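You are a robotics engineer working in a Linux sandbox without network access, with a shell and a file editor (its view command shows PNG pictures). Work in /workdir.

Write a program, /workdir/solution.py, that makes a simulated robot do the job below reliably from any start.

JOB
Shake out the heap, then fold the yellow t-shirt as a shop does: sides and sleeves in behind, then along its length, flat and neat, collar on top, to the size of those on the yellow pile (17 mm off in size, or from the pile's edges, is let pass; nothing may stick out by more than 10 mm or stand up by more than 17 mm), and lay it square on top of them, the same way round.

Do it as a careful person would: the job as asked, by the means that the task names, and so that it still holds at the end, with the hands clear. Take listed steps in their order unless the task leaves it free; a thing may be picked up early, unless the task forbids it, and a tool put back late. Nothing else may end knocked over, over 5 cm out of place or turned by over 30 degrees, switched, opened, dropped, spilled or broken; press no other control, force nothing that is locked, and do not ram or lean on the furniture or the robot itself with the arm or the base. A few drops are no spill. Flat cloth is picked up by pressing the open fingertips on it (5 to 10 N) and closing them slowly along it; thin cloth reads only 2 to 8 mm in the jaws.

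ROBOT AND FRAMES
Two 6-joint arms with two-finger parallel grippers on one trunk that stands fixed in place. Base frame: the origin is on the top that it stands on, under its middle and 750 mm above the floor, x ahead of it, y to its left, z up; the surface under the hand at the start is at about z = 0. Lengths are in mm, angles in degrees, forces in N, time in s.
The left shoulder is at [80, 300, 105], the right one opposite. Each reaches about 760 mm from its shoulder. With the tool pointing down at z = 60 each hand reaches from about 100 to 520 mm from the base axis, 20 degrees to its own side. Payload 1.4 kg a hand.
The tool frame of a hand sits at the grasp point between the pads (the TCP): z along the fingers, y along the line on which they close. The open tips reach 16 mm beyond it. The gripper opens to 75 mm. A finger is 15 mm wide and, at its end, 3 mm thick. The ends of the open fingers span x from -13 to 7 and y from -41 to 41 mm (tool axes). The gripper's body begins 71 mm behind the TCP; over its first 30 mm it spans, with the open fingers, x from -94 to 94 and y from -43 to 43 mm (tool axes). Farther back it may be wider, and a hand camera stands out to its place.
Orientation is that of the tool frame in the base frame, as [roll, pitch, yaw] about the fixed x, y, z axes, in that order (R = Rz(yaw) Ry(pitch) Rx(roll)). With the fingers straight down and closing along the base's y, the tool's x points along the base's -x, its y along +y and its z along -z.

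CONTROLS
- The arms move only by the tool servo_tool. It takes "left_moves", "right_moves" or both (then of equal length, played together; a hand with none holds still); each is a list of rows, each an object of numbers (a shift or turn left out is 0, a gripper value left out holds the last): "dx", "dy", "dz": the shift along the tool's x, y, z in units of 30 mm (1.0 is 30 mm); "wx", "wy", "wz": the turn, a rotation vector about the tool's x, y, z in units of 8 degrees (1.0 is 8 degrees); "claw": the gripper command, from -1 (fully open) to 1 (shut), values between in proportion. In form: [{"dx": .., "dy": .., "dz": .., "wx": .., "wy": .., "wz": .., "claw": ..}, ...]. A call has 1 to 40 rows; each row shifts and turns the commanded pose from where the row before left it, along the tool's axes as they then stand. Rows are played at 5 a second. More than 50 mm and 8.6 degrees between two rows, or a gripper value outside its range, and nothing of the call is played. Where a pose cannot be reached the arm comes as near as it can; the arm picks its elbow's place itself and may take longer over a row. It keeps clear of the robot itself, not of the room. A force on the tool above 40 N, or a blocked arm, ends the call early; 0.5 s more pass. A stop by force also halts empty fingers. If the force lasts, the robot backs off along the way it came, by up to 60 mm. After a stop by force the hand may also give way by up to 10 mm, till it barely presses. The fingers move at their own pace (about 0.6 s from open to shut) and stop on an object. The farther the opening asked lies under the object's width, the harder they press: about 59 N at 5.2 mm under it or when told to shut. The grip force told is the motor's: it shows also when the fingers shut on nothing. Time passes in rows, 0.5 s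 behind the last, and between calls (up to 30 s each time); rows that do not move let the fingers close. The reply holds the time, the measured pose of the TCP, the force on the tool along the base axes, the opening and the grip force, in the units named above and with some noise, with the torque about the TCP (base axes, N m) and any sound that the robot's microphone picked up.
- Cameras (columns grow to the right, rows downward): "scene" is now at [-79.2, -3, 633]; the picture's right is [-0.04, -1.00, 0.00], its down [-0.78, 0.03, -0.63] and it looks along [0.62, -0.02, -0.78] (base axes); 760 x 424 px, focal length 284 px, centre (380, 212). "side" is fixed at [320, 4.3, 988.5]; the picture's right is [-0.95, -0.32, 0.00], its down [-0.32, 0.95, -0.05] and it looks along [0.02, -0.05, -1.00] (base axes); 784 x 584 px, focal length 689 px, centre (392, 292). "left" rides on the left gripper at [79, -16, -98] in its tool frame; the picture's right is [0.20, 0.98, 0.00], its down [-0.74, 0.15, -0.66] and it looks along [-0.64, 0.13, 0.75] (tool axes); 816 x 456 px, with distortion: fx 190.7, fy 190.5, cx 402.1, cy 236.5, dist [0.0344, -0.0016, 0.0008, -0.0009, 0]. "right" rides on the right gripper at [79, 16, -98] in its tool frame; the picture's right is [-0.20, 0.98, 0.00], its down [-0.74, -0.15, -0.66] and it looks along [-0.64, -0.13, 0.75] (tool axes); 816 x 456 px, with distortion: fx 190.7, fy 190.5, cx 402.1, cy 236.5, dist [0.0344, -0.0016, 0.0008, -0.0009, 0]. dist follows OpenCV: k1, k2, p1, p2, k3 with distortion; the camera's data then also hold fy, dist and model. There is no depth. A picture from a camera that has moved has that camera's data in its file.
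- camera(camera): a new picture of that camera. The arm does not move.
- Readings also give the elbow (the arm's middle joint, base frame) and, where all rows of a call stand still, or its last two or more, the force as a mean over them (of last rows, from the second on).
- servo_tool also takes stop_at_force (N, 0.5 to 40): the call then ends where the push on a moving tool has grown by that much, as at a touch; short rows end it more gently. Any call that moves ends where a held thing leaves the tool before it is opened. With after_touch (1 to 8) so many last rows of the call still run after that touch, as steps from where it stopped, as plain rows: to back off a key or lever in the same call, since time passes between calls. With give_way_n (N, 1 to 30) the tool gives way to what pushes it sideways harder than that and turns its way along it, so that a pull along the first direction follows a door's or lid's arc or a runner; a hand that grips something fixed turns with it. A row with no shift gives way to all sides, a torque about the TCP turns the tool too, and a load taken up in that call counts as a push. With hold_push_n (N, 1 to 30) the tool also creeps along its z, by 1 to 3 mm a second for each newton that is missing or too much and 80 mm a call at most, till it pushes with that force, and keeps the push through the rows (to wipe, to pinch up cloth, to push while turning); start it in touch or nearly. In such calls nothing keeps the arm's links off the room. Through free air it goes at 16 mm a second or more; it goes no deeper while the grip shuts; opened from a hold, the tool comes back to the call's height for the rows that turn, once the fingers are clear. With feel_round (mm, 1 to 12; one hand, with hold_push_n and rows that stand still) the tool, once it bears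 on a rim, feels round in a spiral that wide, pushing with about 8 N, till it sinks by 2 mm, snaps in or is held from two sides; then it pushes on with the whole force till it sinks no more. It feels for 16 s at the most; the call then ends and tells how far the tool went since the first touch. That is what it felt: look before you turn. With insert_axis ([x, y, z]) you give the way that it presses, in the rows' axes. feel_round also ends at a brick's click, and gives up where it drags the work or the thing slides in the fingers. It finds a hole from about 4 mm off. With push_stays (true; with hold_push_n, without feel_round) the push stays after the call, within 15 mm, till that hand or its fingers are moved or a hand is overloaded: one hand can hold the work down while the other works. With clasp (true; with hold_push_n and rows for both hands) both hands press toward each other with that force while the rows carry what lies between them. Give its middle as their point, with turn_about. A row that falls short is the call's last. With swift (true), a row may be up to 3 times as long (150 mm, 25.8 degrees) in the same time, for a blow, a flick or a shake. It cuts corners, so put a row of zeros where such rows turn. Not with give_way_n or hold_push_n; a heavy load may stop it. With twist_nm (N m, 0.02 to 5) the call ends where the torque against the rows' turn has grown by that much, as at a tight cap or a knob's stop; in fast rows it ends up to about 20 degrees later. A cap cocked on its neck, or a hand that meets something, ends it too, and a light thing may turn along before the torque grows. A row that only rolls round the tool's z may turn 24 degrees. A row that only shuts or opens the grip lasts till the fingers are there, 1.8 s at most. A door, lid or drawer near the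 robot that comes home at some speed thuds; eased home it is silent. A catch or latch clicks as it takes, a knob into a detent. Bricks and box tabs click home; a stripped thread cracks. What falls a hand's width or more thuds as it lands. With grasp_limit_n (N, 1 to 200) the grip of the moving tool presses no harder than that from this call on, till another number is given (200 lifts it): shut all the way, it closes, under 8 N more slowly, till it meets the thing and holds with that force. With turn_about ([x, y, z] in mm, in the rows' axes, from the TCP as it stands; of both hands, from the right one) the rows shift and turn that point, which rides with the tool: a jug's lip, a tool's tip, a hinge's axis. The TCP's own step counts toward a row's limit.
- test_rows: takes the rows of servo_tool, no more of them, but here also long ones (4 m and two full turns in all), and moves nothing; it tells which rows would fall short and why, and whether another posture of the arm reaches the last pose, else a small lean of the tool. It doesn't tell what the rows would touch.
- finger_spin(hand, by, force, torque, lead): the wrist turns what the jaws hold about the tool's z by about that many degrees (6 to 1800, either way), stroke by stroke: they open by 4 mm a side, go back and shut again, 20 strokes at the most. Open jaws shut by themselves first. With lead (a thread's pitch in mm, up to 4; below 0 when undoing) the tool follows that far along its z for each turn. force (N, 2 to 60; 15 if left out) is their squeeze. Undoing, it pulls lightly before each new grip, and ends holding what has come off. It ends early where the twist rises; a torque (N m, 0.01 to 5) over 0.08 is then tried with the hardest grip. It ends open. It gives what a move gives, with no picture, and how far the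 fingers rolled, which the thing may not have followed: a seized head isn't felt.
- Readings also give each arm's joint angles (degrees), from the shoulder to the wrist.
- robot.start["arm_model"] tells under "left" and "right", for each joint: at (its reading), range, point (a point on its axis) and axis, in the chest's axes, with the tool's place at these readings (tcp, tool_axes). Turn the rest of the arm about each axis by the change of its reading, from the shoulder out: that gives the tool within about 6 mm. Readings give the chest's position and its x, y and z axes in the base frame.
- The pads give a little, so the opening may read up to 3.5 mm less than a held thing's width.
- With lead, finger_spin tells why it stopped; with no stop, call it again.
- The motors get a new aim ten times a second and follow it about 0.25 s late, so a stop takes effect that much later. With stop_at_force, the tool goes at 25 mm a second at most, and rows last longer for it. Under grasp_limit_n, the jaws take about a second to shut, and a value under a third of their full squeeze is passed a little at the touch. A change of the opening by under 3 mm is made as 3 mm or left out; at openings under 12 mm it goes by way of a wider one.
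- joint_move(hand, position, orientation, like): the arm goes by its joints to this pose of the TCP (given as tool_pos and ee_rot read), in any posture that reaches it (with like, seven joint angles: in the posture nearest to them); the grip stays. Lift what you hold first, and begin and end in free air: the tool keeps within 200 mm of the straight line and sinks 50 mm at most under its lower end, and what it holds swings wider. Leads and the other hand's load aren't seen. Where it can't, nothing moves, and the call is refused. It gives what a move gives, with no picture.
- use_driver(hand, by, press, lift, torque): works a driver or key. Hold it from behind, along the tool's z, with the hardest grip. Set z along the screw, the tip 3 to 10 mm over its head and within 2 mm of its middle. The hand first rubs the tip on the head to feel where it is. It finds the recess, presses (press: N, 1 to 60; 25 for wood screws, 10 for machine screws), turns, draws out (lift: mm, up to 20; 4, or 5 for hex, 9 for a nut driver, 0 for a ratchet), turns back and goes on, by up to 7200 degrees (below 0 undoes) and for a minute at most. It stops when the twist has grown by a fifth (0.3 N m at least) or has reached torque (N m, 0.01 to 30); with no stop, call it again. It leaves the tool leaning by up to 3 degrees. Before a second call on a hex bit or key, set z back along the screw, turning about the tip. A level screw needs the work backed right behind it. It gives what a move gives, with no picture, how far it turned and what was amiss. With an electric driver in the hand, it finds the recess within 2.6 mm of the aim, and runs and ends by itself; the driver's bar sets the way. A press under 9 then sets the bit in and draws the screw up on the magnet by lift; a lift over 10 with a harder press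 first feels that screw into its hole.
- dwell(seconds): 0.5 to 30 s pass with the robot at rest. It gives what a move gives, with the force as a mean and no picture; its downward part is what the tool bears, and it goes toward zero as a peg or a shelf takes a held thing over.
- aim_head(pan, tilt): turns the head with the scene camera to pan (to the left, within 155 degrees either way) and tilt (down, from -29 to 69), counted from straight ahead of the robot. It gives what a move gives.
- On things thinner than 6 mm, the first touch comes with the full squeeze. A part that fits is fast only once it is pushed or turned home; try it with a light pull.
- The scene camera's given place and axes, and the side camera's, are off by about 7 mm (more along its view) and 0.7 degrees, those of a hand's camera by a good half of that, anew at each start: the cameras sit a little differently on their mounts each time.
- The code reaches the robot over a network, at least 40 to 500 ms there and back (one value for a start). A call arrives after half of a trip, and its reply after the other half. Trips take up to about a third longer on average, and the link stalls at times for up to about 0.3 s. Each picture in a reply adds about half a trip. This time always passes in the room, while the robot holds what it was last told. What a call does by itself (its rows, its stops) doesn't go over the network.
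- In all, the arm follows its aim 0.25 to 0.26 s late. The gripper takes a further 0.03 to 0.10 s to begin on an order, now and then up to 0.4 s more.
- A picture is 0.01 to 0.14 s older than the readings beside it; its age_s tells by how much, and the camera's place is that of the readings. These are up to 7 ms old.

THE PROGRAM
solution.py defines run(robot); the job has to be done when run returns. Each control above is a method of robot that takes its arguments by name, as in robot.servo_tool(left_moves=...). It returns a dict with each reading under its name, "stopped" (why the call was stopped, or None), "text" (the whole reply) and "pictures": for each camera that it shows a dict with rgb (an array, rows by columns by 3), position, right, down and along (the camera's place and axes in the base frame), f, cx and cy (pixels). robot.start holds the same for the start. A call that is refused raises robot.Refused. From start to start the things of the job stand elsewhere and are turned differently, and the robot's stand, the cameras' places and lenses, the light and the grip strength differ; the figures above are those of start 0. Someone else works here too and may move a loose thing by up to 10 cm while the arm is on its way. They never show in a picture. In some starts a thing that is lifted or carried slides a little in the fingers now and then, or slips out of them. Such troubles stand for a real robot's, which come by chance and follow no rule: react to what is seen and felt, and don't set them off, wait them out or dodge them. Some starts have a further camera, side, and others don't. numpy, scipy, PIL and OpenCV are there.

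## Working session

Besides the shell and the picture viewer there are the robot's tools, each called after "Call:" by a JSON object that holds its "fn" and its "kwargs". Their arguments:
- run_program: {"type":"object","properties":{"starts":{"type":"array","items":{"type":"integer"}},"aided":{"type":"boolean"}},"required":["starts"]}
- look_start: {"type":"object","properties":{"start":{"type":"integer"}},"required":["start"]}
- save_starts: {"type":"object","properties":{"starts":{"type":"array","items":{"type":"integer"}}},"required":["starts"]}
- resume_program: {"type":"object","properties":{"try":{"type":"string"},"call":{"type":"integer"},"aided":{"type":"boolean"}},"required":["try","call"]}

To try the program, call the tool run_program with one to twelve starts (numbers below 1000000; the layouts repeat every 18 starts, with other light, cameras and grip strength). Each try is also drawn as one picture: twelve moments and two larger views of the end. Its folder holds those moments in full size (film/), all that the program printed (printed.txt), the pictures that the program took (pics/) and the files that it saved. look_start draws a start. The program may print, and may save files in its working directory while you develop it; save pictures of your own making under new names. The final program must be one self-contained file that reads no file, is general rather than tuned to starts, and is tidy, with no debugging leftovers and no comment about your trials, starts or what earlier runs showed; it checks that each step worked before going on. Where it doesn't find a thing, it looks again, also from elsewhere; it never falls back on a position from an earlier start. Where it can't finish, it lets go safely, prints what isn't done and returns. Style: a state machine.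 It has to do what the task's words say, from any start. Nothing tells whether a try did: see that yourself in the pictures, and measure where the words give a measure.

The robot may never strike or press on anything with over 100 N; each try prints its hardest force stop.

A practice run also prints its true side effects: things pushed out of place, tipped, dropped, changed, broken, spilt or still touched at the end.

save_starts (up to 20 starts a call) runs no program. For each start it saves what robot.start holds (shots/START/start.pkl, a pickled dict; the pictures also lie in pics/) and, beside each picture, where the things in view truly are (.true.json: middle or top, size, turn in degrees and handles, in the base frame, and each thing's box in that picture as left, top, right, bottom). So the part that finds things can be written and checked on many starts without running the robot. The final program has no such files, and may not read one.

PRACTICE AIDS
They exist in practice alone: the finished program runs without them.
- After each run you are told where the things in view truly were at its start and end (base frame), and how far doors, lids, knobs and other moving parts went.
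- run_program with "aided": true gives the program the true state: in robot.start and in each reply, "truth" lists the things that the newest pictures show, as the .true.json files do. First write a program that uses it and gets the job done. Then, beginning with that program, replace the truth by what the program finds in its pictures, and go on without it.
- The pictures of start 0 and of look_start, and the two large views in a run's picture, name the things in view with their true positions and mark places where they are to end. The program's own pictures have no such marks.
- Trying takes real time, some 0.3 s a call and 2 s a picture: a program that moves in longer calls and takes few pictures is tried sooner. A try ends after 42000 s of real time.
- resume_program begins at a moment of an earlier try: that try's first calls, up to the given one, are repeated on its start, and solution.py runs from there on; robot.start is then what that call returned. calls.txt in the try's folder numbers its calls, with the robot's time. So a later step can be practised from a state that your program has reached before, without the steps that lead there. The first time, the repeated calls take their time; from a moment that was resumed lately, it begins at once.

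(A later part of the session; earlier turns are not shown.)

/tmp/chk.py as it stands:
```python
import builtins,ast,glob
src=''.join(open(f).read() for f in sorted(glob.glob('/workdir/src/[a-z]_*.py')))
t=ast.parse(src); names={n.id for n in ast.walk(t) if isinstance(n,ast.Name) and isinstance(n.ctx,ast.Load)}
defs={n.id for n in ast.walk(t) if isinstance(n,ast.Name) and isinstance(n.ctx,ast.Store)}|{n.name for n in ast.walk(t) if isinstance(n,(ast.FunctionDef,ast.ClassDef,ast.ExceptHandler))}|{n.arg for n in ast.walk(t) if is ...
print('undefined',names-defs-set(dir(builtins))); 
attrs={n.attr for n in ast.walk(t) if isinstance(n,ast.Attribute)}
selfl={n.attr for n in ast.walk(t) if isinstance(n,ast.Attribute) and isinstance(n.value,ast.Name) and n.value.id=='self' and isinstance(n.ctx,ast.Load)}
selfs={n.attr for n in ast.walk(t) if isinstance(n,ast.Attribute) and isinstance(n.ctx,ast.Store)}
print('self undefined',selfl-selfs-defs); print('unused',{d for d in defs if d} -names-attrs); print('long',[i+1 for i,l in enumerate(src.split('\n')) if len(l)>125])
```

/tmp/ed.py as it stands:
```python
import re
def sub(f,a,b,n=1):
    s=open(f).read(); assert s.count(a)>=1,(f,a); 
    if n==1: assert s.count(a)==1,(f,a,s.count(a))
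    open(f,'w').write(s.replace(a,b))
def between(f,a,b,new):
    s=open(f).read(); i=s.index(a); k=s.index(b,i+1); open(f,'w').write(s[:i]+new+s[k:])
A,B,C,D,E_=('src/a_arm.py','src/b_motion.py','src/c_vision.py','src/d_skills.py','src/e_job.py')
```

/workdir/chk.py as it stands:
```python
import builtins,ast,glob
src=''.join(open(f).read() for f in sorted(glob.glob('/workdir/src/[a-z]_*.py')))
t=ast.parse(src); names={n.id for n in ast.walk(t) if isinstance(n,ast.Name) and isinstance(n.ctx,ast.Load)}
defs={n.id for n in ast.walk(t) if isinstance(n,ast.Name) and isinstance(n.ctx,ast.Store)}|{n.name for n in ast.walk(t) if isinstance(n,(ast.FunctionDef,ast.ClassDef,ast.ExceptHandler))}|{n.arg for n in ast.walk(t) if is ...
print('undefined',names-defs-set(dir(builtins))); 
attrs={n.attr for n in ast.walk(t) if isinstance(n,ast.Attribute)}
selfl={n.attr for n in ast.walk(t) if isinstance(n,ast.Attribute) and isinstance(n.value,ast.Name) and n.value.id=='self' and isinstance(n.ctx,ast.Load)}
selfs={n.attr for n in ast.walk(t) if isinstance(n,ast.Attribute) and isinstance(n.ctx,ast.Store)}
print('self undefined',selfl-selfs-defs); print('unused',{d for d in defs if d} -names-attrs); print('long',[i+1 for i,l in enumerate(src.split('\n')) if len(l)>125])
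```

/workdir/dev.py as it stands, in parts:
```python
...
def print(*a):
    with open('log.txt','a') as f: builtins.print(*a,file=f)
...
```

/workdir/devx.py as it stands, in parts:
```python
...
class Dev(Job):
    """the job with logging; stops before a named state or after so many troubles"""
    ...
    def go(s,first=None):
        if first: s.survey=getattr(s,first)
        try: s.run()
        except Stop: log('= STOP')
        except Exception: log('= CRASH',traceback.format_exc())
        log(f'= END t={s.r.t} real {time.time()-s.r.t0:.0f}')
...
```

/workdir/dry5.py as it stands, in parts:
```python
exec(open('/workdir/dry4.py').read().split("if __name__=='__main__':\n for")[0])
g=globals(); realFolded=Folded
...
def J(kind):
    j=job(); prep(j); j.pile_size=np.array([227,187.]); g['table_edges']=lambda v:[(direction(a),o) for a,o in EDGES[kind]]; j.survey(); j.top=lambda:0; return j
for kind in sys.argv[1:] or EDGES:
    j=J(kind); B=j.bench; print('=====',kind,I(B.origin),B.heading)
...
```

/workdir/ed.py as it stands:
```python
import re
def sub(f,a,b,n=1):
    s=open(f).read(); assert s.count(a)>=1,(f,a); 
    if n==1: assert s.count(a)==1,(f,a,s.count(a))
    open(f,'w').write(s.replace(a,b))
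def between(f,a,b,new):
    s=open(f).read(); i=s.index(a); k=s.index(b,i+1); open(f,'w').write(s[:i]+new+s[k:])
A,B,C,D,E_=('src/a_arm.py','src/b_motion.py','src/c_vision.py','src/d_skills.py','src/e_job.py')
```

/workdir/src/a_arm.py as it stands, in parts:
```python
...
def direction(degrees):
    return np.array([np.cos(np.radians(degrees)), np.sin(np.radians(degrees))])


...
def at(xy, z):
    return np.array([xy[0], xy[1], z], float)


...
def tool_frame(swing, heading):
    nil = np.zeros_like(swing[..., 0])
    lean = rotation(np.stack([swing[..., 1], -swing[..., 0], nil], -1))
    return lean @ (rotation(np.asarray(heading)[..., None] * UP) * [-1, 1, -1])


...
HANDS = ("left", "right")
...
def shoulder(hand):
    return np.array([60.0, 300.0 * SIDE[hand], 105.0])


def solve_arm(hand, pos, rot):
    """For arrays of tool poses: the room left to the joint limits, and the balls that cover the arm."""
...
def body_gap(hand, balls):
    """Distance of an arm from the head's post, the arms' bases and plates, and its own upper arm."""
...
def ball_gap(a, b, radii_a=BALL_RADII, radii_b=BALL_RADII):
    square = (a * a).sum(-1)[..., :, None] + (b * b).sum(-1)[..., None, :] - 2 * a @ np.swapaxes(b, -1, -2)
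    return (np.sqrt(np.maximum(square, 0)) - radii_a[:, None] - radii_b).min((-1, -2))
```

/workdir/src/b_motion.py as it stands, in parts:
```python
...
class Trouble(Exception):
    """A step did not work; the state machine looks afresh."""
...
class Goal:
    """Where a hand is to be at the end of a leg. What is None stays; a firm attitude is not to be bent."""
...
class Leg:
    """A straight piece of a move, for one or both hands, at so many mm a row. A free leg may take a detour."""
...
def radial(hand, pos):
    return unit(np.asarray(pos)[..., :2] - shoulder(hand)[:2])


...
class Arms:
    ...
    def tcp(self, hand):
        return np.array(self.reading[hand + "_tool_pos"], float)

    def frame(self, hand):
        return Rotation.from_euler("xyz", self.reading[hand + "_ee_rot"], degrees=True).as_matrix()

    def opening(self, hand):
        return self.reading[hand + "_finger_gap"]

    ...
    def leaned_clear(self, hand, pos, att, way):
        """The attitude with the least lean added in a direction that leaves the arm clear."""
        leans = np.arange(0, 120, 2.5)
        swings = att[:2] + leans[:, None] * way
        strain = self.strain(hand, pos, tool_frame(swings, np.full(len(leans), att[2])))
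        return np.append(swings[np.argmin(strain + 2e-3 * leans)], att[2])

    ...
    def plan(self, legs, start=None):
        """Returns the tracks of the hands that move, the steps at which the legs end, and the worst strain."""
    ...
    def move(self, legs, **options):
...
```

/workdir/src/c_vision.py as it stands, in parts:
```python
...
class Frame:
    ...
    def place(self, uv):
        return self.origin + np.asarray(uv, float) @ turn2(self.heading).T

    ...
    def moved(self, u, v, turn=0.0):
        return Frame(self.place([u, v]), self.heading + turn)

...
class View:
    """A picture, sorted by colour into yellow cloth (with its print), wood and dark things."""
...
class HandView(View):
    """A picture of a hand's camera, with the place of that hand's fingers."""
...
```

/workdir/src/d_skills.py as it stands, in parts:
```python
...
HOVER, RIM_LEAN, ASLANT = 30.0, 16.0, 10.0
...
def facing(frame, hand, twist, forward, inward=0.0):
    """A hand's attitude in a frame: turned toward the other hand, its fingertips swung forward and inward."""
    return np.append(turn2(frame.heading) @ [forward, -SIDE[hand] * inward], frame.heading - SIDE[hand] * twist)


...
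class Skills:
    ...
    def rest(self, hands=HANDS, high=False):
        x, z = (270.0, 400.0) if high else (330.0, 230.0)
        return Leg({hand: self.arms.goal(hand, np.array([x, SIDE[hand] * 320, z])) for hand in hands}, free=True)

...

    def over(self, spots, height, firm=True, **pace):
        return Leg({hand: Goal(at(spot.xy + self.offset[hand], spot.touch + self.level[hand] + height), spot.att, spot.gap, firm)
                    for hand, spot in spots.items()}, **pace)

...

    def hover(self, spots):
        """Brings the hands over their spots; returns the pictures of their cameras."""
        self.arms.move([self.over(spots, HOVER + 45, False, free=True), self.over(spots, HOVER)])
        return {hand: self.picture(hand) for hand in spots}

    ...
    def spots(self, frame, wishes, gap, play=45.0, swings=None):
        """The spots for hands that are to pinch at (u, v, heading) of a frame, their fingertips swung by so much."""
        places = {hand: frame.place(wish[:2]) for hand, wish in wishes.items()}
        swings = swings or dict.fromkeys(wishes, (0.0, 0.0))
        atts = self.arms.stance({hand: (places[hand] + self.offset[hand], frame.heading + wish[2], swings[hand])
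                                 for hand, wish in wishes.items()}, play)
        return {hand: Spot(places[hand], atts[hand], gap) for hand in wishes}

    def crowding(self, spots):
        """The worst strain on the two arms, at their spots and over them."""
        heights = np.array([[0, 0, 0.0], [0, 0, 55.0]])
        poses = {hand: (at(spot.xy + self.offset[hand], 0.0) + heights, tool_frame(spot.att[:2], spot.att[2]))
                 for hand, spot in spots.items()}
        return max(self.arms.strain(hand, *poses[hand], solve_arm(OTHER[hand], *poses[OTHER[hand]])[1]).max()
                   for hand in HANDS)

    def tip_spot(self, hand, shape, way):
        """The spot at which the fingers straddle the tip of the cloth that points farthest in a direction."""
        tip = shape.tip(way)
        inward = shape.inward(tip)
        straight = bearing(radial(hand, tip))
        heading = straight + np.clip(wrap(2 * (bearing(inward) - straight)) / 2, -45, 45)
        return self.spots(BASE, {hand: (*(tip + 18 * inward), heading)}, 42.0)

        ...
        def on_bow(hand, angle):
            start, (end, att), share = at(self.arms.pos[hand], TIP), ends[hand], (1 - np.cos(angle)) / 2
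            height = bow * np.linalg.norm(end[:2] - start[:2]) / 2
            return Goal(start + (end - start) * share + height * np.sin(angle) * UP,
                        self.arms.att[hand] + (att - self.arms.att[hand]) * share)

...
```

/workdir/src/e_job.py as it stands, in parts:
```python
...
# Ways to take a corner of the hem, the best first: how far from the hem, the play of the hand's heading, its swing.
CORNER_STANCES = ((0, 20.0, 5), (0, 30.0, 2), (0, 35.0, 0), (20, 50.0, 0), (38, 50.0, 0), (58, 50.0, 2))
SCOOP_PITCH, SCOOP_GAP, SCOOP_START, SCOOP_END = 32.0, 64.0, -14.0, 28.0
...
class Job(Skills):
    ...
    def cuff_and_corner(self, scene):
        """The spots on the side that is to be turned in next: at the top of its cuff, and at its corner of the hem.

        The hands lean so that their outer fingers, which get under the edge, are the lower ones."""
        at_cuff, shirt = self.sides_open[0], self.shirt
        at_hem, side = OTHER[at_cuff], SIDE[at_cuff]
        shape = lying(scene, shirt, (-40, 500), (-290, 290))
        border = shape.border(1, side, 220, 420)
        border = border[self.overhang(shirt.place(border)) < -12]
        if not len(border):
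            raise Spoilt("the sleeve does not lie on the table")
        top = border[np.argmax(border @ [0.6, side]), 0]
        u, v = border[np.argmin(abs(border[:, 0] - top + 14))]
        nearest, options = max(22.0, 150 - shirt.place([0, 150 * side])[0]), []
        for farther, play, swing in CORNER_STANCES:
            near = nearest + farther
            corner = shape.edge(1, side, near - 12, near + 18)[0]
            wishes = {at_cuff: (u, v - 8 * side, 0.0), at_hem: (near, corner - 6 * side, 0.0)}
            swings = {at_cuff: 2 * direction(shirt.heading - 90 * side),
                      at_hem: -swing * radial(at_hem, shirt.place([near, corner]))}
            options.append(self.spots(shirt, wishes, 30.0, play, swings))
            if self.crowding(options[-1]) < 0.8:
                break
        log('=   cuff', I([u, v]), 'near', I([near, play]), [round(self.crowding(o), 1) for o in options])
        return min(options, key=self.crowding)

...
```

```bash
cd /workdir && cat > /tmp/st.py <<'EOF'
import os; os.chdir('/workdir')
import sys; sys.argv=['x']; sys.path.insert(0,'/workdir')
exec(open('/workdir/dry5.py').read().split("for kind in sys")[0])
for kind,vv,turn in (('slant',0,0),('slant',-5,4),('slant',-22,4)):
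    side=-1
    j=J(kind); j.arms.move([j.rest()]); sh=j.bench.moved(125,vv,turn); at_cuff='right'; at_hem='left'; print(kind,vv,turn)
    for near,play,S in CORNER_STANCES+((0,20,0),(0,25,-3),(58,20,0)):
        near+=22
        sw={at_cuff:2*direction(sh.heading-90*side),at_hem:-S*radial(at_hem,sh.place([near,150*side]))}
        sp=j.spots(sh,{at_cuff:(330,200*side,0),at_hem:(near,150*side,0)},30.,play,sw); s=sp[at_hem]
        tr,ends,w=j.arms.plan([j.over(sp,HOVER+45,False),j.over(sp,HOVER),j.over(sp,-15)])
        P={h:solve_arm(h,tr[h][:,:3],tool_frame(tr[h][:,3:5],tr[h][:,5])) for h in HANDS}
        g=ball_gap(P['left'][1],P['right'][1]); k=g.argmin(); a,b=P['left'][1][k],P['right'][1][k]
        M=np.linalg.norm(a[:,None]-b,axis=-1)-BALL_RADII[:,None]-BALL_RADII
        print(f"  {near}/{play}/{S} L{I(s.att)} R{I(sp['right'].att)} crowd {j.crowding(sp):.1f} plan {w:.1f} armgap {g.min():.0f}@{k}/{ends} balls {np.unravel_index(M.argmin(),M.shape)} body {body_gap('left',P['left'][1]).min():.0f} slack {P['left'][0].min():.0f}".replace('np.int64',''))
EOF
python /tmp/st.py
```

```text
slant 0 0
  22/20.0/5 L[-10, -1, 35] R[36, 28, 35] crowd 3.6 plan 1.2 armgap 2@49/[41, 45, 49] balls ((10), (12)) body 25 slack -1
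  22/30.0/2 L[-8, -5, 45] R[31, 34, 45] crowd 1.9 plan 0.6 armgap 8@44/[41, 45, 49] balls ((6), (16)) body 34 slack 5
  22/35.0/0 L[-6, -8, 50] R[25, 33, 50] crowd 1.0 plan 1.0 armgap 7@44/[41, 45, 49] balls ((6), (16)) body 39 slack 0
  42/50.0/0 L[25, -17, -35] R[43, 14, 15] crowd 1.6 plan 2.5 armgap -28@41/[41, 45, 49] balls ((9), (14)) body 10 slack 8
  60/50.0/0 L[33, -23, -35] R[43, 14, 15] crowd 1.0 plan 1.7 armgap -13@40/[40, 44, 48] balls ((9), (12)) body 14 slack 15
  80/50.0/2 L[36, -24, -35] R[38, 12, 15] crowd 0.8 plan 1.3 armgap -6@40/[40, 44, 48] balls ((9), (12)) body 28 slack 15
  22/20/0 L[-8, -6, 35] R[36, 28, 35] crowd 2.2 plan 0.8 armgap 4@45/[41, 45, 49] balls ((6), (16)) body 26 slack 3
  22/25/-3 L[-7, -9, 40] R[34, 31, 40] crowd 1.1 plan 0.6 armgap 6@45/[41, 45, 49] balls ((6), (16)) body 29 slack 4
  80/20/0 L[40, -3, -5] R[38, 25, 31] crowd 1.5 plan 1.5 armgap -8@40/[40, 44, 48] balls ((9), (12)) body -5 slack 4Traceback (most recent call last):
  File "/tmp/st.py", line 6, in <module>
    j=J(kind); j.arms.move([j.rest()]); sh=j.bench.moved(125,vv,turn); at_cuff='right'; at_hem='left'; print(kind,vv,turn)
  File "<string>", line 5, in J
IndexError: only integers, slices (`:`), ellipsis (`...`), numpy.newaxis (`None`) and integer or boolean arrays are valid indices
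```

```bash
cd /workdir && python - <<'EOF'
exec(open('/workdir/ed.py').read())
between(D,'    def crowding(self','    def tip_spot(','''    def crowding(self, spots):
        """The worst strain on the arms on their way down onto spots."""
        return self.arms.plan([self.over(spots, HOVER + 45, False), self.over(spots, HOVER), self.over(spots, -22.0)])[2]

''')
sub(E_,'((0, 20.0, 5), (0, 30.0, 2), (0, 35.0, 0), (20, 50.0, 0), (38, 50.0, 0), (58, 50.0, 2))','((0, 20.0, 5), (0, 30.0, 2), (0, 28.0, -3), (20, 25.0, 0), (58, 50.0, 2))')
sub(E_,'if self.crowding(options[-1]) < 0.8','if self.crowding(options[-1]) < 0.7')
EOF
(timeout 550 python dry5.py plain > /tmp/d_plain.txt 2>&1 &) ; timeout 550 python dry5.py slant > /tmp/d_slant.txt 2>&1; sleep 3; grep -h "^side\|Error\|Trace\|TROUBLE" /tmp/d_plain.txt /tmp/d_slant.txt | cut -c1-200; python chk.py; cat src/*.py | awk 'length>125' | grep -v "log("
```

```text
side 180 13.5s
side 13.5s
side 220 14.3s
side 14.7s
side 210 14.3s
side 14.9s STRAIN 0.71 [left 47/48 [164, -172, -2, -10, 1, 24] slack 12 body 5] [right 47/48 [465, -199, -3, 37, 17, 22] slack 51 body 189] STRAIN 0.47 [left 47/48 [164, -172, -2, -10, -2, 24] slack 1
side 210 14.1s STRAIN 0.71 [left 47/48 [465, 199, -3, 36, -19, -24] slack 51 body 190] [right 47/48 [164, 172, -2, -10, -1, -24] slack 12 body 5] STRAIN 0.47 [right 47/48 [164, 172, -2, -10, 2, -24] s
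side 15.1s
side 180 13.5s
side 15.3s STRAIN 3.68 [left 51/52 [214, -223, -2, 37, 6, -5] slack -15 body -47] [right 51/52 [507, -166, -3, 45, 23, 26] slack 53 body 197] STRAIN 0.69 [left 45/50 [214, -223, 49, -6, -10, 45] slack
side 220 14.1s
side 15.7s STRAIN 0.85 [left 45/50 [214, -223, 50, -7, -11, 35] slack 1 body 50] [right 49/50 [518, -204, -3, 31, 27, 35] slack 66 body 235] STRAIN 0.75 [left 45/50 [214, -223, 49, -6, -10, 45] slack 
side 210 13.5s
side 16.3s STRAIN 1.58 [left 47/51 [231, -240, 37, -6, -11, 39] slack -4 body 58] [right 50/51 [528, -188, -4, 34, 31, 37] slack 63 body 237] STRAIN 1.47 [left 46/51 [231, -240, 49, -6, -10, 49] slack
side 210 14.1s
side 15.5s STRAIN 1.18 [left 45/49 [198, -206, 37, -9, -5, 31] slack -1 body 30] [right 48/49 [500, -201, -3, 34, 22, 28] slack 62 body 226] STRAIN 0.65 [left 45/49 [198, -206, 36, -8, -5, 41] slack 4
undefined {'I', 'log'}
self undefined set()
unused {'run', '_', 'Job'}
long [746, 821, 831, 905, 1007, 1253, 1284, 1360, 1420, 1476, 1531, 1569]
        return HandView(picture, arms.tcp(camera), arms.frame(camera), arms.opening(camera)) if camera in HANDS else View(picture)
        return Leg({hand: Goal(at(spot.xy + self.offset[hand], spot.touch + self.level[hand] + height), spot.att, spot.gap, firm)
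            arms.move(legs + [Leg({hand: Goal(at(spot.xy + self.offset[hand], spot.touch + self.level[hand] - give[hand]), firm=True)
        return [Leg({hand: on_bow(hand, angle) for hand in ends}, pace=34) for angle in np.radians([25, 55, 90, 125, 155, 180])]
        att = self.arms.leaned_clear("right", at(place, max(z, 70)), facing(pile, "right", 0, 0, RIM_LEAN), direction(pile.heading))
        """Shakes the shirt by the corners of its near edge, and tells whether that is the hem, with the print to the robot."""
        scoop = at((SCOOP_END - SCOOP_START - ahead * SCOOP_GAP / 2) * direction(frame.heading), -down * (SCOOP_GAP / 2 - 10))
        shaking = state in (self.hang, self.stretch, self.trade, self.lay_lower_edge, self.turn_over, self.take_hem, self.spread)
```

```bash
cd /workdir && python - <<'EOF'
exec(open('/workdir/ed.py').read())
sub(D,'''        return HandView(picture, arms.tcp(camera), arms.frame(camera), arms.opening(camera)) if camera in HANDS else View(picture)
''','''        if camera not in HANDS:
            return View(picture)
        return HandView(picture, arms.tcp(camera), arms.frame(camera), arms.opening(camera))
''')
between(D,'    def over(self','    def hover(','''    def above(self, hand, spot, height):
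        """The place that a hand reads when its fingertips are so high over a spot."""
        return at(spot.xy + self.offset[hand], spot.touch + self.level[hand] + height)

    def over(self, spots, height, firm=True, **pace):
        return Leg({hand: Goal(self.above(hand, spot, height), spot.att, spot.gap, firm)
                    for hand, spot in spots.items()}, **pace)

    def press(self, spots):
        """Presses the open fingertips down till they bear, and keeps the level at which they do."""
        arms = self.arms
        give = {hand: np.linalg.norm(spot.xy - shoulder(hand)[:2]) / 22 - 2 if spot.scoop is None else 8.0
                for hand, spot in spots.items()}
        legs = [self.over(spots, 15.0, pace=22)]
        for _ in range(4):
            down = {hand: Goal(self.above(hand, spot, -give[hand]), firm=True) for hand, spot in spots.items()}
            arms.move(legs + [Leg(down, pace=8)])
            self.level.update({hand: arms.tcp(hand)[2] - spot.touch for hand, spot in spots.items()})
            if all(arms.tcp(hand)[2] - arms.pos[hand][2] > 2 + 0.4 * give[hand] for hand in spots):
                return give
            legs = []
        raise Trouble("the fingertips do not meet the table")

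''')
sub(D,'''        return [Leg({hand: on_bow(hand, angle) for hand in ends}, pace=34) for angle in np.radians([25, 55, 90, 125, 155, 180])]
''','''        return [Leg({hand: on_bow(hand, angle) for hand in ends}, pace=34)
                for angle in np.radians([25, 55, 90, 125, 155, 180])]
''')
sub(D,'''        att = self.arms.leaned_clear("right", at(place, max(z, 70)), facing(pile, "right", 0, 0, RIM_LEAN), direction(pile.heading))
''','''        att = self.arms.leaned_clear("right", at(place, max(z, 70)), facing(pile, "right", 0, 0, RIM_LEAN),
                                     direction(pile.heading))
''')
sub(E_,'"""Shakes the shirt by the corners of its near edge, and tells whether that is the hem, with the print to the robot."""','"""Shakes the shirt by its near edge, and tells whether that is the hem, with the print toward the robot."""')
sub(E_,'''        scoop = at((SCOOP_END - SCOOP_START - ahead * SCOOP_GAP / 2) * direction(frame.heading), -down * (SCOOP_GAP / 2 - 10))
''','''        scoop = at((SCOOP_END - SCOOP_START - ahead * SCOOP_GAP / 2) * direction(frame.heading),
                   -down * (SCOOP_GAP / 2 - 10))
''')
sub(E_,'''        shaking = state in (self.hang, self.stretch, self.trade, self.lay_lower_edge, self.turn_over, self.take_hem, self.spread)
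''','''        shaking = state in (self.hang, self.stretch, self.trade, self.lay_lower_edge, self.turn_over, self.take_hem,
                            self.spread)
''')
EOF
python chk.py; timeout 500 python dry5.py plain 2>&1 | grep -c "TROUBLE\|Error"
cat > solution.py <<'EOF'
exec(open('/workdir/devx.py').read())
@guarded
def run(robot):
    j=Dev(robot); j.limit=1000; j.unfold_limit=700; j.max_troubles=7; j.go()
EOF
rm -rf runs/065_start{197,198,199,202,203,208,209}/pics; df -h /workdir | tail -1
```

```text
undefined {'log', 'I'}
self undefined set()
unused {'Job', '_', 'run'}
long [1292, 1368, 1428, 1540]
0
/dev/vda        252G  2.8G   79G   4% /
```

Call:
{"fn": "run_program", "kwargs": {"starts": [216,217,220,222,223,224,225,226,229,230,232,233], "aided": true}}

```text
start 216: the program ran to its end; ended at 974 s after 483 calls; force stops 0; side effects: none; picture: runs/067_start216/film.png
truly, at the start (base frame, mm): yellow t-shirt middle [381.0, 74.0, 33.0], its own corners (two of the hem, then the upper outer ends) [[393.0, 96.0, 1.0], [394.0, 44.0, 2.0], [430.0, -3.0, 1.0], [323.0, 112.0, 1.0]], the middle of its top edge [388.0, 49.0, 69.0], 18% lying open; folded yellow t-shirt middle [365.0, -352.0, 35.0], turned 111.0 degrees; folded yellow t-shirt middle [362.0, -348.0, 14.0], turned 109.0 degrees; stock tray middle [364.0, -349.0, 11.0], turned 110.0 degrees
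truly, at the end (base frame, mm): yellow t-shirt middle [392.0, -346.0, 57.0], its own corners (two of the hem, then the upper outer ends) [[302.0, -418.0, 56.0], [278.0, -323.0, 50.0], [336.0, -385.0, 61.0], [366.0, -357.0, 55.0]], the middle of its top edge [297.0, -396.0, 51.0], 28% lying open; folded yellow t-shirt middle [375.0, -348.0, 35.0], turned 111.0 degrees; folded yellow t-shirt middle [371.0, -343.0, 14.0], turned 110.0 degrees; stock tray middle [371.0, -343.0, 11.0], turned 111.0 degrees
check_stack: the shirt does not lie square on the pile
done: the shirt lies folded on the pile

start 217: the program ran to its end; ended at 949 s after 475 calls; force stops 0; side effects: none; picture: runs/067_start217/film.png
truly, at the start (base frame, mm): yellow t-shirt middle [381.0, -38.0, 33.0], its own corners (two of the hem, then the upper outer ends) [[398.0, -19.0, 1.0], [385.0, -70.0, 2.0], [409.0, -125.0, 1.0], [335.0, 14.0, 1.0]], the middle of its top edge [381.0, -64.0, 69.0], 18% lying open; folded yellow t-shirt middle [323.0, -430.0, 35.0], turned 84.0 degrees; folded yellow t-shirt middle [323.0, -419.0, 14.0], turned 82.0 degrees; stock tray middle [323.0, -427.0, 11.0], turned 83.0 degrees
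truly, at the end (base frame, mm): yellow t-shirt middle [342.0, -429.0, 58.0], its own corners (two of the hem, then the upper outer ends) [[243.0, -463.0, 51.0], [244.0, -373.0, 49.0], [313.0, -345.0, 63.0], [295.0, -428.0, 62.0]], the middle of its top edge [235.0, -403.0, 47.0], 27% lying open; folded yellow t-shirt middle [327.0, -434.0, 35.0], turned 85.0 degrees; folded yellow t-shirt middle [327.0, -425.0, 14.0], turned 84.0 degrees; stock tray middle [327.0, -425.0, 11.0], turned 85.0 degrees
check_stack: the shirt does not lie square on the pile
check_spread: the shirt does not lie flat
done: the shirt lies folded on the pile

start 220: the program ran to its end; ended at 722 s after 368 calls; force stops 0; side effects: rs tray was pushed out of place; rs tee is still touched; picture: runs/067_start220/film.png
truly, at the start (base frame, mm): yellow t-shirt middle [324.0, 96.0, 33.0], its own corners (two of the hem, then the upper outer ends) [[340.0, 116.0, 1.0], [331.0, 64.0, 2.0], [358.0, 11.0, 1.0], [275.0, 145.0, 1.0]], the middle of its top edge [326.0, 70.0, 69.0], 18% lying open; folded yellow t-shirt middle [344.0, -266.0, 35.0], turned 119.0 degrees; folded yellow t-shirt middle [341.0, -258.0, 14.0], turned 117.0 degrees; stock tray middle [343.0, -263.0, 11.0], turned 118.0 degrees
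truly, at the end (base frame, mm): yellow t-shirt middle [394.0, 106.0, 18.0], its own corners (two of the hem, then the upper outer ends) [[504.0, 219.0, 5.0], [344.0, 196.0, 18.0], [436.0, 35.0, 29.0], [390.0, 88.0, 4.0]], the middle of its top edge [349.0, 18.0, 1.0], 27% lying open; folded yellow t-shirt middle [320.0, -389.0, 14.0], turned 86.0 degrees; stock tray middle [320.0, -392.0, 11.0], turned 87.0 degrees; folded yellow t-shirt middle [320.0, -397.0, 35.0], turned 88.0 degrees
stack: no clear way for the arm

start 222: the program ran to its end; ended at 731 s after 416 calls; force stops 0; side effects: rs tee is still touched; picture: runs/067_start222/film.png
truly, at the start (base frame, mm): yellow t-shirt middle [304.0, 33.0, 33.0], its own corners (two of the hem, then the upper outer ends) [[326.0, 45.0, 1.0], [298.0, 1.0, 2.0], [304.0, -58.0, 1.0], [277.0, 96.0, 1.0]], the middle of its top edge [296.0, 8.0, 69.0], 18% lying open; folded yellow t-shirt middle [347.0, -409.0, 35.0], turned 109.0 degrees; folded yellow t-shirt middle [343.0, -406.0, 14.0], turned 107.0 degrees; stock tray middle [346.0, -406.0, 11.0], turned 108.0 degrees
truly, at the end (base frame, mm): yellow t-shirt middle [427.0, -28.0, 364.0], its own corners (two of the hem, then the upper outer ends) [[400.0, 162.0, 474.0], [426.0, -15.0, 320.0], [437.0, -39.0, 101.0], [403.0, -159.0, 485.0]], the middle of its top edge [443.0, -183.0, 306.0], 11% lying open
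choose_regrip: the shirt does not come open

start 223: the program ran to its end; ended at 976 s after 533 calls; force stops 0; side effects: rs tray was pushed out of place; picture: runs/067_start223/film.png
truly, at the start (base frame, mm): yellow t-shirt middle [318.0, -63.0, 33.0], its own corners (two of the hem, then the upper outer ends) [[333.0, -43.0, 1.0], [326.0, -94.0, 2.0], [356.0, -146.0, 1.0], [266.0, -17.0, 1.0]], the middle of its top edge [322.0, -90.0, 69.0], 18% lying open; folded yellow t-shirt middle [293.0, -483.0, 35.0], turned 95.0 degrees; folded yellow t-shirt middle [289.0, -481.0, 14.0], turned 94.0 degrees; stock tray middle [293.0, -480.0, 11.0], turned 94.0 degrees
truly, at the end (base frame, mm): yellow t-shirt middle [357.0, 90.0, 35.0], its own corners (two of the hem, then the upper outer ends) [[398.0, 123.0, 5.0], [333.0, 96.0, 2.0], [346.0, 26.0, 30.0], [337.0, 79.0, 9.0]], the middle of its top edge [332.0, -4.0, 5.0], 17% lying open; folded yellow t-shirt middle [297.0, -414.0, 35.0], turned 90.0 degrees; folded yellow t-shirt middle [294.0, -406.0, 14.0], turned 89.0 degrees; stock tray middle [295.0, -406.0, 11.0], turned 90.0 degrees
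check_stack: the shirt does not lie square on the pile
check_stack: the shirt does not lie square on the pile

start 224: the program ran to its end; ended at 1003 s after 501 calls; force stops 0; side effects: rs tray was pushed out of place; picture: runs/067_start224/film.png
truly, at the start (base frame, mm): yellow t-shirt middle [366.0, -66.0, 33.0], its own corners (two of the hem, then the upper outer ends) [[378.0, -44.0, 1.0], [378.0, -96.0, 2.0], [414.0, -143.0, 1.0], [309.0, -27.0, 1.0]], the middle of its top edge [373.0, -91.0, 69.0], 18% lying open; folded yellow t-shirt middle [338.0, -446.0, 35.0], turned 96.0 degrees; folded yellow t-shirt middle [334.0, -445.0, 14.0], turned 95.0 degrees; stock tray middle [337.0, -443.0, 11.0], turned 96.0 degrees
truly, at the end (base frame, mm): yellow t-shirt middle [356.0, 85.0, 33.0], its own corners (two of the hem, then the upper outer ends) [[395.0, 60.0, 1.0], [335.0, 150.0, 2.0], [321.0, 85.0, 1.0], [291.0, 65.0, 38.0]], the middle of its top edge [284.0, 12.0, 4.0], 17% lying open; folded yellow t-shirt middle [408.0, -266.0, 35.0], turned 90.0 degrees; folded yellow t-shirt middle [406.0, -260.0, 14.0], turned 89.0 degrees; stock tray middle [406.0, -255.0, 11.0], turned 90.0 degrees
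check_stack: the shirt does not lie square on the pile
check_stack: the shirt does not lie square on the pile

start 225: the program ran to its end; ended at 732 s after 359 calls; force stops 0; side effects: none; picture: runs/067_start225/film.png
truly, at the start (base frame, mm): yellow t-shirt middle [366.0, -91.0, 33.0], its own corners (two of the hem, then the upper outer ends) [[386.0, -76.0, 1.0], [365.0, -124.0, 2.0], [380.0, -182.0, 1.0], [329.0, -33.0, 1.0]], the middle of its top edge [362.0, -118.0, 69.0], 18% lying open; folded yellow t-shirt middle [294.0, -420.0, 35.0], turned 78.0 degrees; folded yellow t-shirt middle [295.0, -410.0, 14.0], turned 76.0 degrees; stock tray middle [294.0, -417.0, 11.0], turned 77.0 degrees
truly, at the end (base frame, mm): yellow t-shirt middle [340.0, 29.0, 8.0], its own corners (two of the hem, then the upper outer ends) [[121.0, -25.0, 9.0], [122.0, 34.0, 12.0], [471.0, 104.0, 22.0], [424.0, 38.0, 21.0]], the middle of its top edge [519.0, 40.0, -17.0], 50% lying open; folded yellow t-shirt middle [294.0, -420.0, 35.0], turned 78.0 degrees; folded yellow t-shirt middle [295.0, -410.0, 14.0], turned 76.0 degrees; stock tray middle [294.0, -417.0, 11.0], turned 77.0 degrees
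choose_regrip: the shirt does not come open
fold_length: no clear way for the arm

start 226: the program ran to its end; ended at 923 s after 539 calls; force stops 0; side effects: rs tray was pushed out of place; picture: runs/067_start226/film.png
truly, at the start (base frame, mm): yellow t-shirt middle [346.0, 422.0, 33.0], its own corners (two of the hem, then the upper outer ends) [[352.0, 446.0, 1.0], [364.0, 396.0, 2.0], [410.0, 357.0, 1.0], [282.0, 447.0, 1.0]], the middle of its top edge [358.0, 399.0, 69.0], 18% lying open; folded yellow t-shirt middle [351.0, -31.0, 35.0], turned 71.0 degrees; folded yellow t-shirt middle [353.0, -27.0, 14.0], turned 69.0 degrees; stock tray middle [352.0, -28.0, 11.0], turned 70.0 degrees
truly, at the end (base frame, mm): yellow t-shirt middle [353.0, 51.0, 28.0], its own corners (two of the hem, then the upper outer ends) [[397.0, 58.0, 13.0], [355.0, 92.0, 8.0], [334.0, 78.0, 5.0], [425.0, 16.0, 16.0]], the middle of its top edge [395.0, 68.0, 4.0], 17% lying open; folded yellow t-shirt middle [299.0, -391.0, 35.0], turned 97.0 degrees; folded yellow t-shirt middle [296.0, -393.0, 14.0], turned 95.0 degrees; stock tray middle [310.0, -381.0, 11.0], turned 92.0 degrees
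hang: the shirt does not come open
fetch_tray: the fingers do not get down round the tray's rim
fetch_tray: the fingers do not get down round the tray's rim
fetch_tray: the fingers do not get down round the tray's rim

start 229: the program ran to its end; ended at 721 s after 334 calls; force stops 0; side effects: rs tee is still touched; picture: runs/067_start229/film.png
truly, at the start (base frame, mm): yellow t-shirt middle [319.0, -73.0, 33.0], its own corners (two of the hem, then the upper outer ends) [[336.0, -55.0, 1.0], [323.0, -105.0, 2.0], [345.0, -160.0, 1.0], [274.0, -20.0, 1.0]], the middle of its top edge [319.0, -99.0, 69.0], 18% lying open; folded yellow t-shirt middle [309.0, -438.0, 35.0], turned 102.0 degrees; folded yellow t-shirt middle [305.0, -438.0, 14.0], turned 100.0 degrees; stock tray middle [308.0, -435.0, 11.0], turned 101.0 degrees
truly, at the end (base frame, mm): yellow t-shirt middle [394.0, -117.0, 21.0], its own corners (two of the hem, then the upper outer ends) [[421.0, -141.0, 1.0], [462.0, -229.0, 3.0], [271.0, -48.0, 1.0], [434.0, -213.0, 7.0]], the middle of its top edge [320.0, -12.0, 1.0], 23% lying open; folded yellow t-shirt middle [337.0, -405.0, 35.0], turned 89.0 degrees; folded yellow t-shirt middle [336.0, -398.0, 14.0], turned 88.0 degrees; stock tray middle [336.0, -401.0, 11.0], turned 88.0 degrees
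check_stack: the shirt does not lie square on the pile

start 230: the program ran to its end; ended at 712 s after 354 calls; force stops 0; side effects: rs tray was pushed out of place; rs tee is still touched; picture: runs/067_start230/film.png
truly, at the start (base frame, mm): yellow t-shirt middle [216.0, 92.0, 33.0], its own corners (two of the hem, then the upper outer ends) [[210.0, 117.0, 1.0], [246.0, 79.0, 2.0], [305.0, 69.0, 1.0], [148.0, 82.0, 1.0]], the middle of its top edge [239.0, 78.0, 69.0], 18% lying open; folded yellow t-shirt middle [516.0, -195.0, 35.0], turned 126.0 degrees; folded yellow t-shirt middle [508.0, -186.0, 14.0], turned 125.0 degrees; stock tray middle [514.0, -193.0, 11.0], turned 126.0 degrees
truly, at the end (base frame, mm): yellow t-shirt middle [369.0, -80.0, 16.0], its own corners (two of the hem, then the upper outer ends) [[401.0, -214.0, 30.0], [424.0, -221.0, 27.0], [258.0, 16.0, 1.0], [302.0, -43.0, 1.0]], the middle of its top edge [310.0, 100.0, 10.0], 37% lying open; folded yellow t-shirt middle [416.0, -424.0, 35.0], turned 110.0 degrees; folded yellow t-shirt middle [418.0, -422.0, 14.0], turned 108.0 degrees; stock tray middle [415.0, -422.0, 11.0], turned 109.0 degrees
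take_hem: the fingers hold too little
fold_side: no clear way for the arm

start 232: the program ran to its end; ended at 423 s after 240 calls; force stops 0; side effects: none; picture: runs/067_start232/film.png
truly, at the start (base frame, mm): yellow t-shirt middle [390.0, -102.0, 33.0], its own corners (two of the hem, then the upper outer ends) [[402.0, -80.0, 1.0], [402.0, -132.0, 2.0], [437.0, -180.0, 1.0], [334.0, -62.0, 1.0]], the middle of its top edge [397.0, -128.0, 69.0], 18% lying open; folded yellow t-shirt middle [321.0, -454.0, 35.0], turned 114.0 degrees; folded yellow t-shirt middle [318.0, -448.0, 14.0], turned 112.0 degrees; stock tray middle [320.0, -451.0, 11.0], turned 113.0 degrees
truly, at the end (base frame, mm): yellow t-shirt middle [312.0, -451.0, 57.0], its own corners (two of the hem, then the upper outer ends) [[285.0, -580.0, 46.0], [220.0, -470.0, 50.0], [308.0, -483.0, 56.0], [272.0, -438.0, 59.0]], the middle of its top edge [204.0, -506.0, 47.0], 30% lying open; folded yellow t-shirt middle [304.0, -460.0, 35.0], turned 118.0 degrees; folded yellow t-shirt middle [302.0, -454.0, 14.0], turned 117.0 degrees; stock tray middle [301.0, -466.0, 11.0], turned 123.0 degrees
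fetch_tray: the fingers do not get down round the tray's rim
done: the shirt lies folded on the pile

start 233: the program ran to its end; ended at 909 s after 400 calls; force stops 1, the hardest at 40 N; side effects: rs tray was pushed out of place; picture: runs/067_start233/film.png
truly, at the start (base frame, mm): yellow t-shirt middle [327.0, 85.0, 33.0], its own corners (two of the hem, then the upper outer ends) [[347.0, 100.0, 1.0], [326.0, 52.0, 2.0], [338.0, -6.0, 1.0], [292.0, 144.0, 1.0]], the middle of its top edge [323.0, 59.0, 69.0], 18% lying open; folded yellow t-shirt middle [299.0, -328.0, 35.0], turned 115.0 degrees; folded yellow t-shirt middle [296.0, -321.0, 14.0], turned 113.0 degrees; stock tray middle [298.0, -325.0, 11.0], turned 114.0 degrees
truly, at the end (base frame, mm): yellow t-shirt middle [378.0, 79.0, 32.0], its own corners (two of the hem, then the upper outer ends) [[383.0, 69.0, 1.0], [345.0, 147.0, 1.0], [297.0, 76.0, 41.0], [369.0, 95.0, 27.0]], the middle of its top edge [294.0, 28.0, 10.0], 17% lying open; folded yellow t-shirt middle [317.0, -385.0, 35.0], turned 89.0 degrees; folded yellow t-shirt middle [316.0, -378.0, 14.0], turned 88.0 degrees; stock tray middle [314.0, -379.0, 11.0], turned 88.0 degrees
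park_tray: the fingers hold too little
check_stack: the shirt does not lie square on the pile
```

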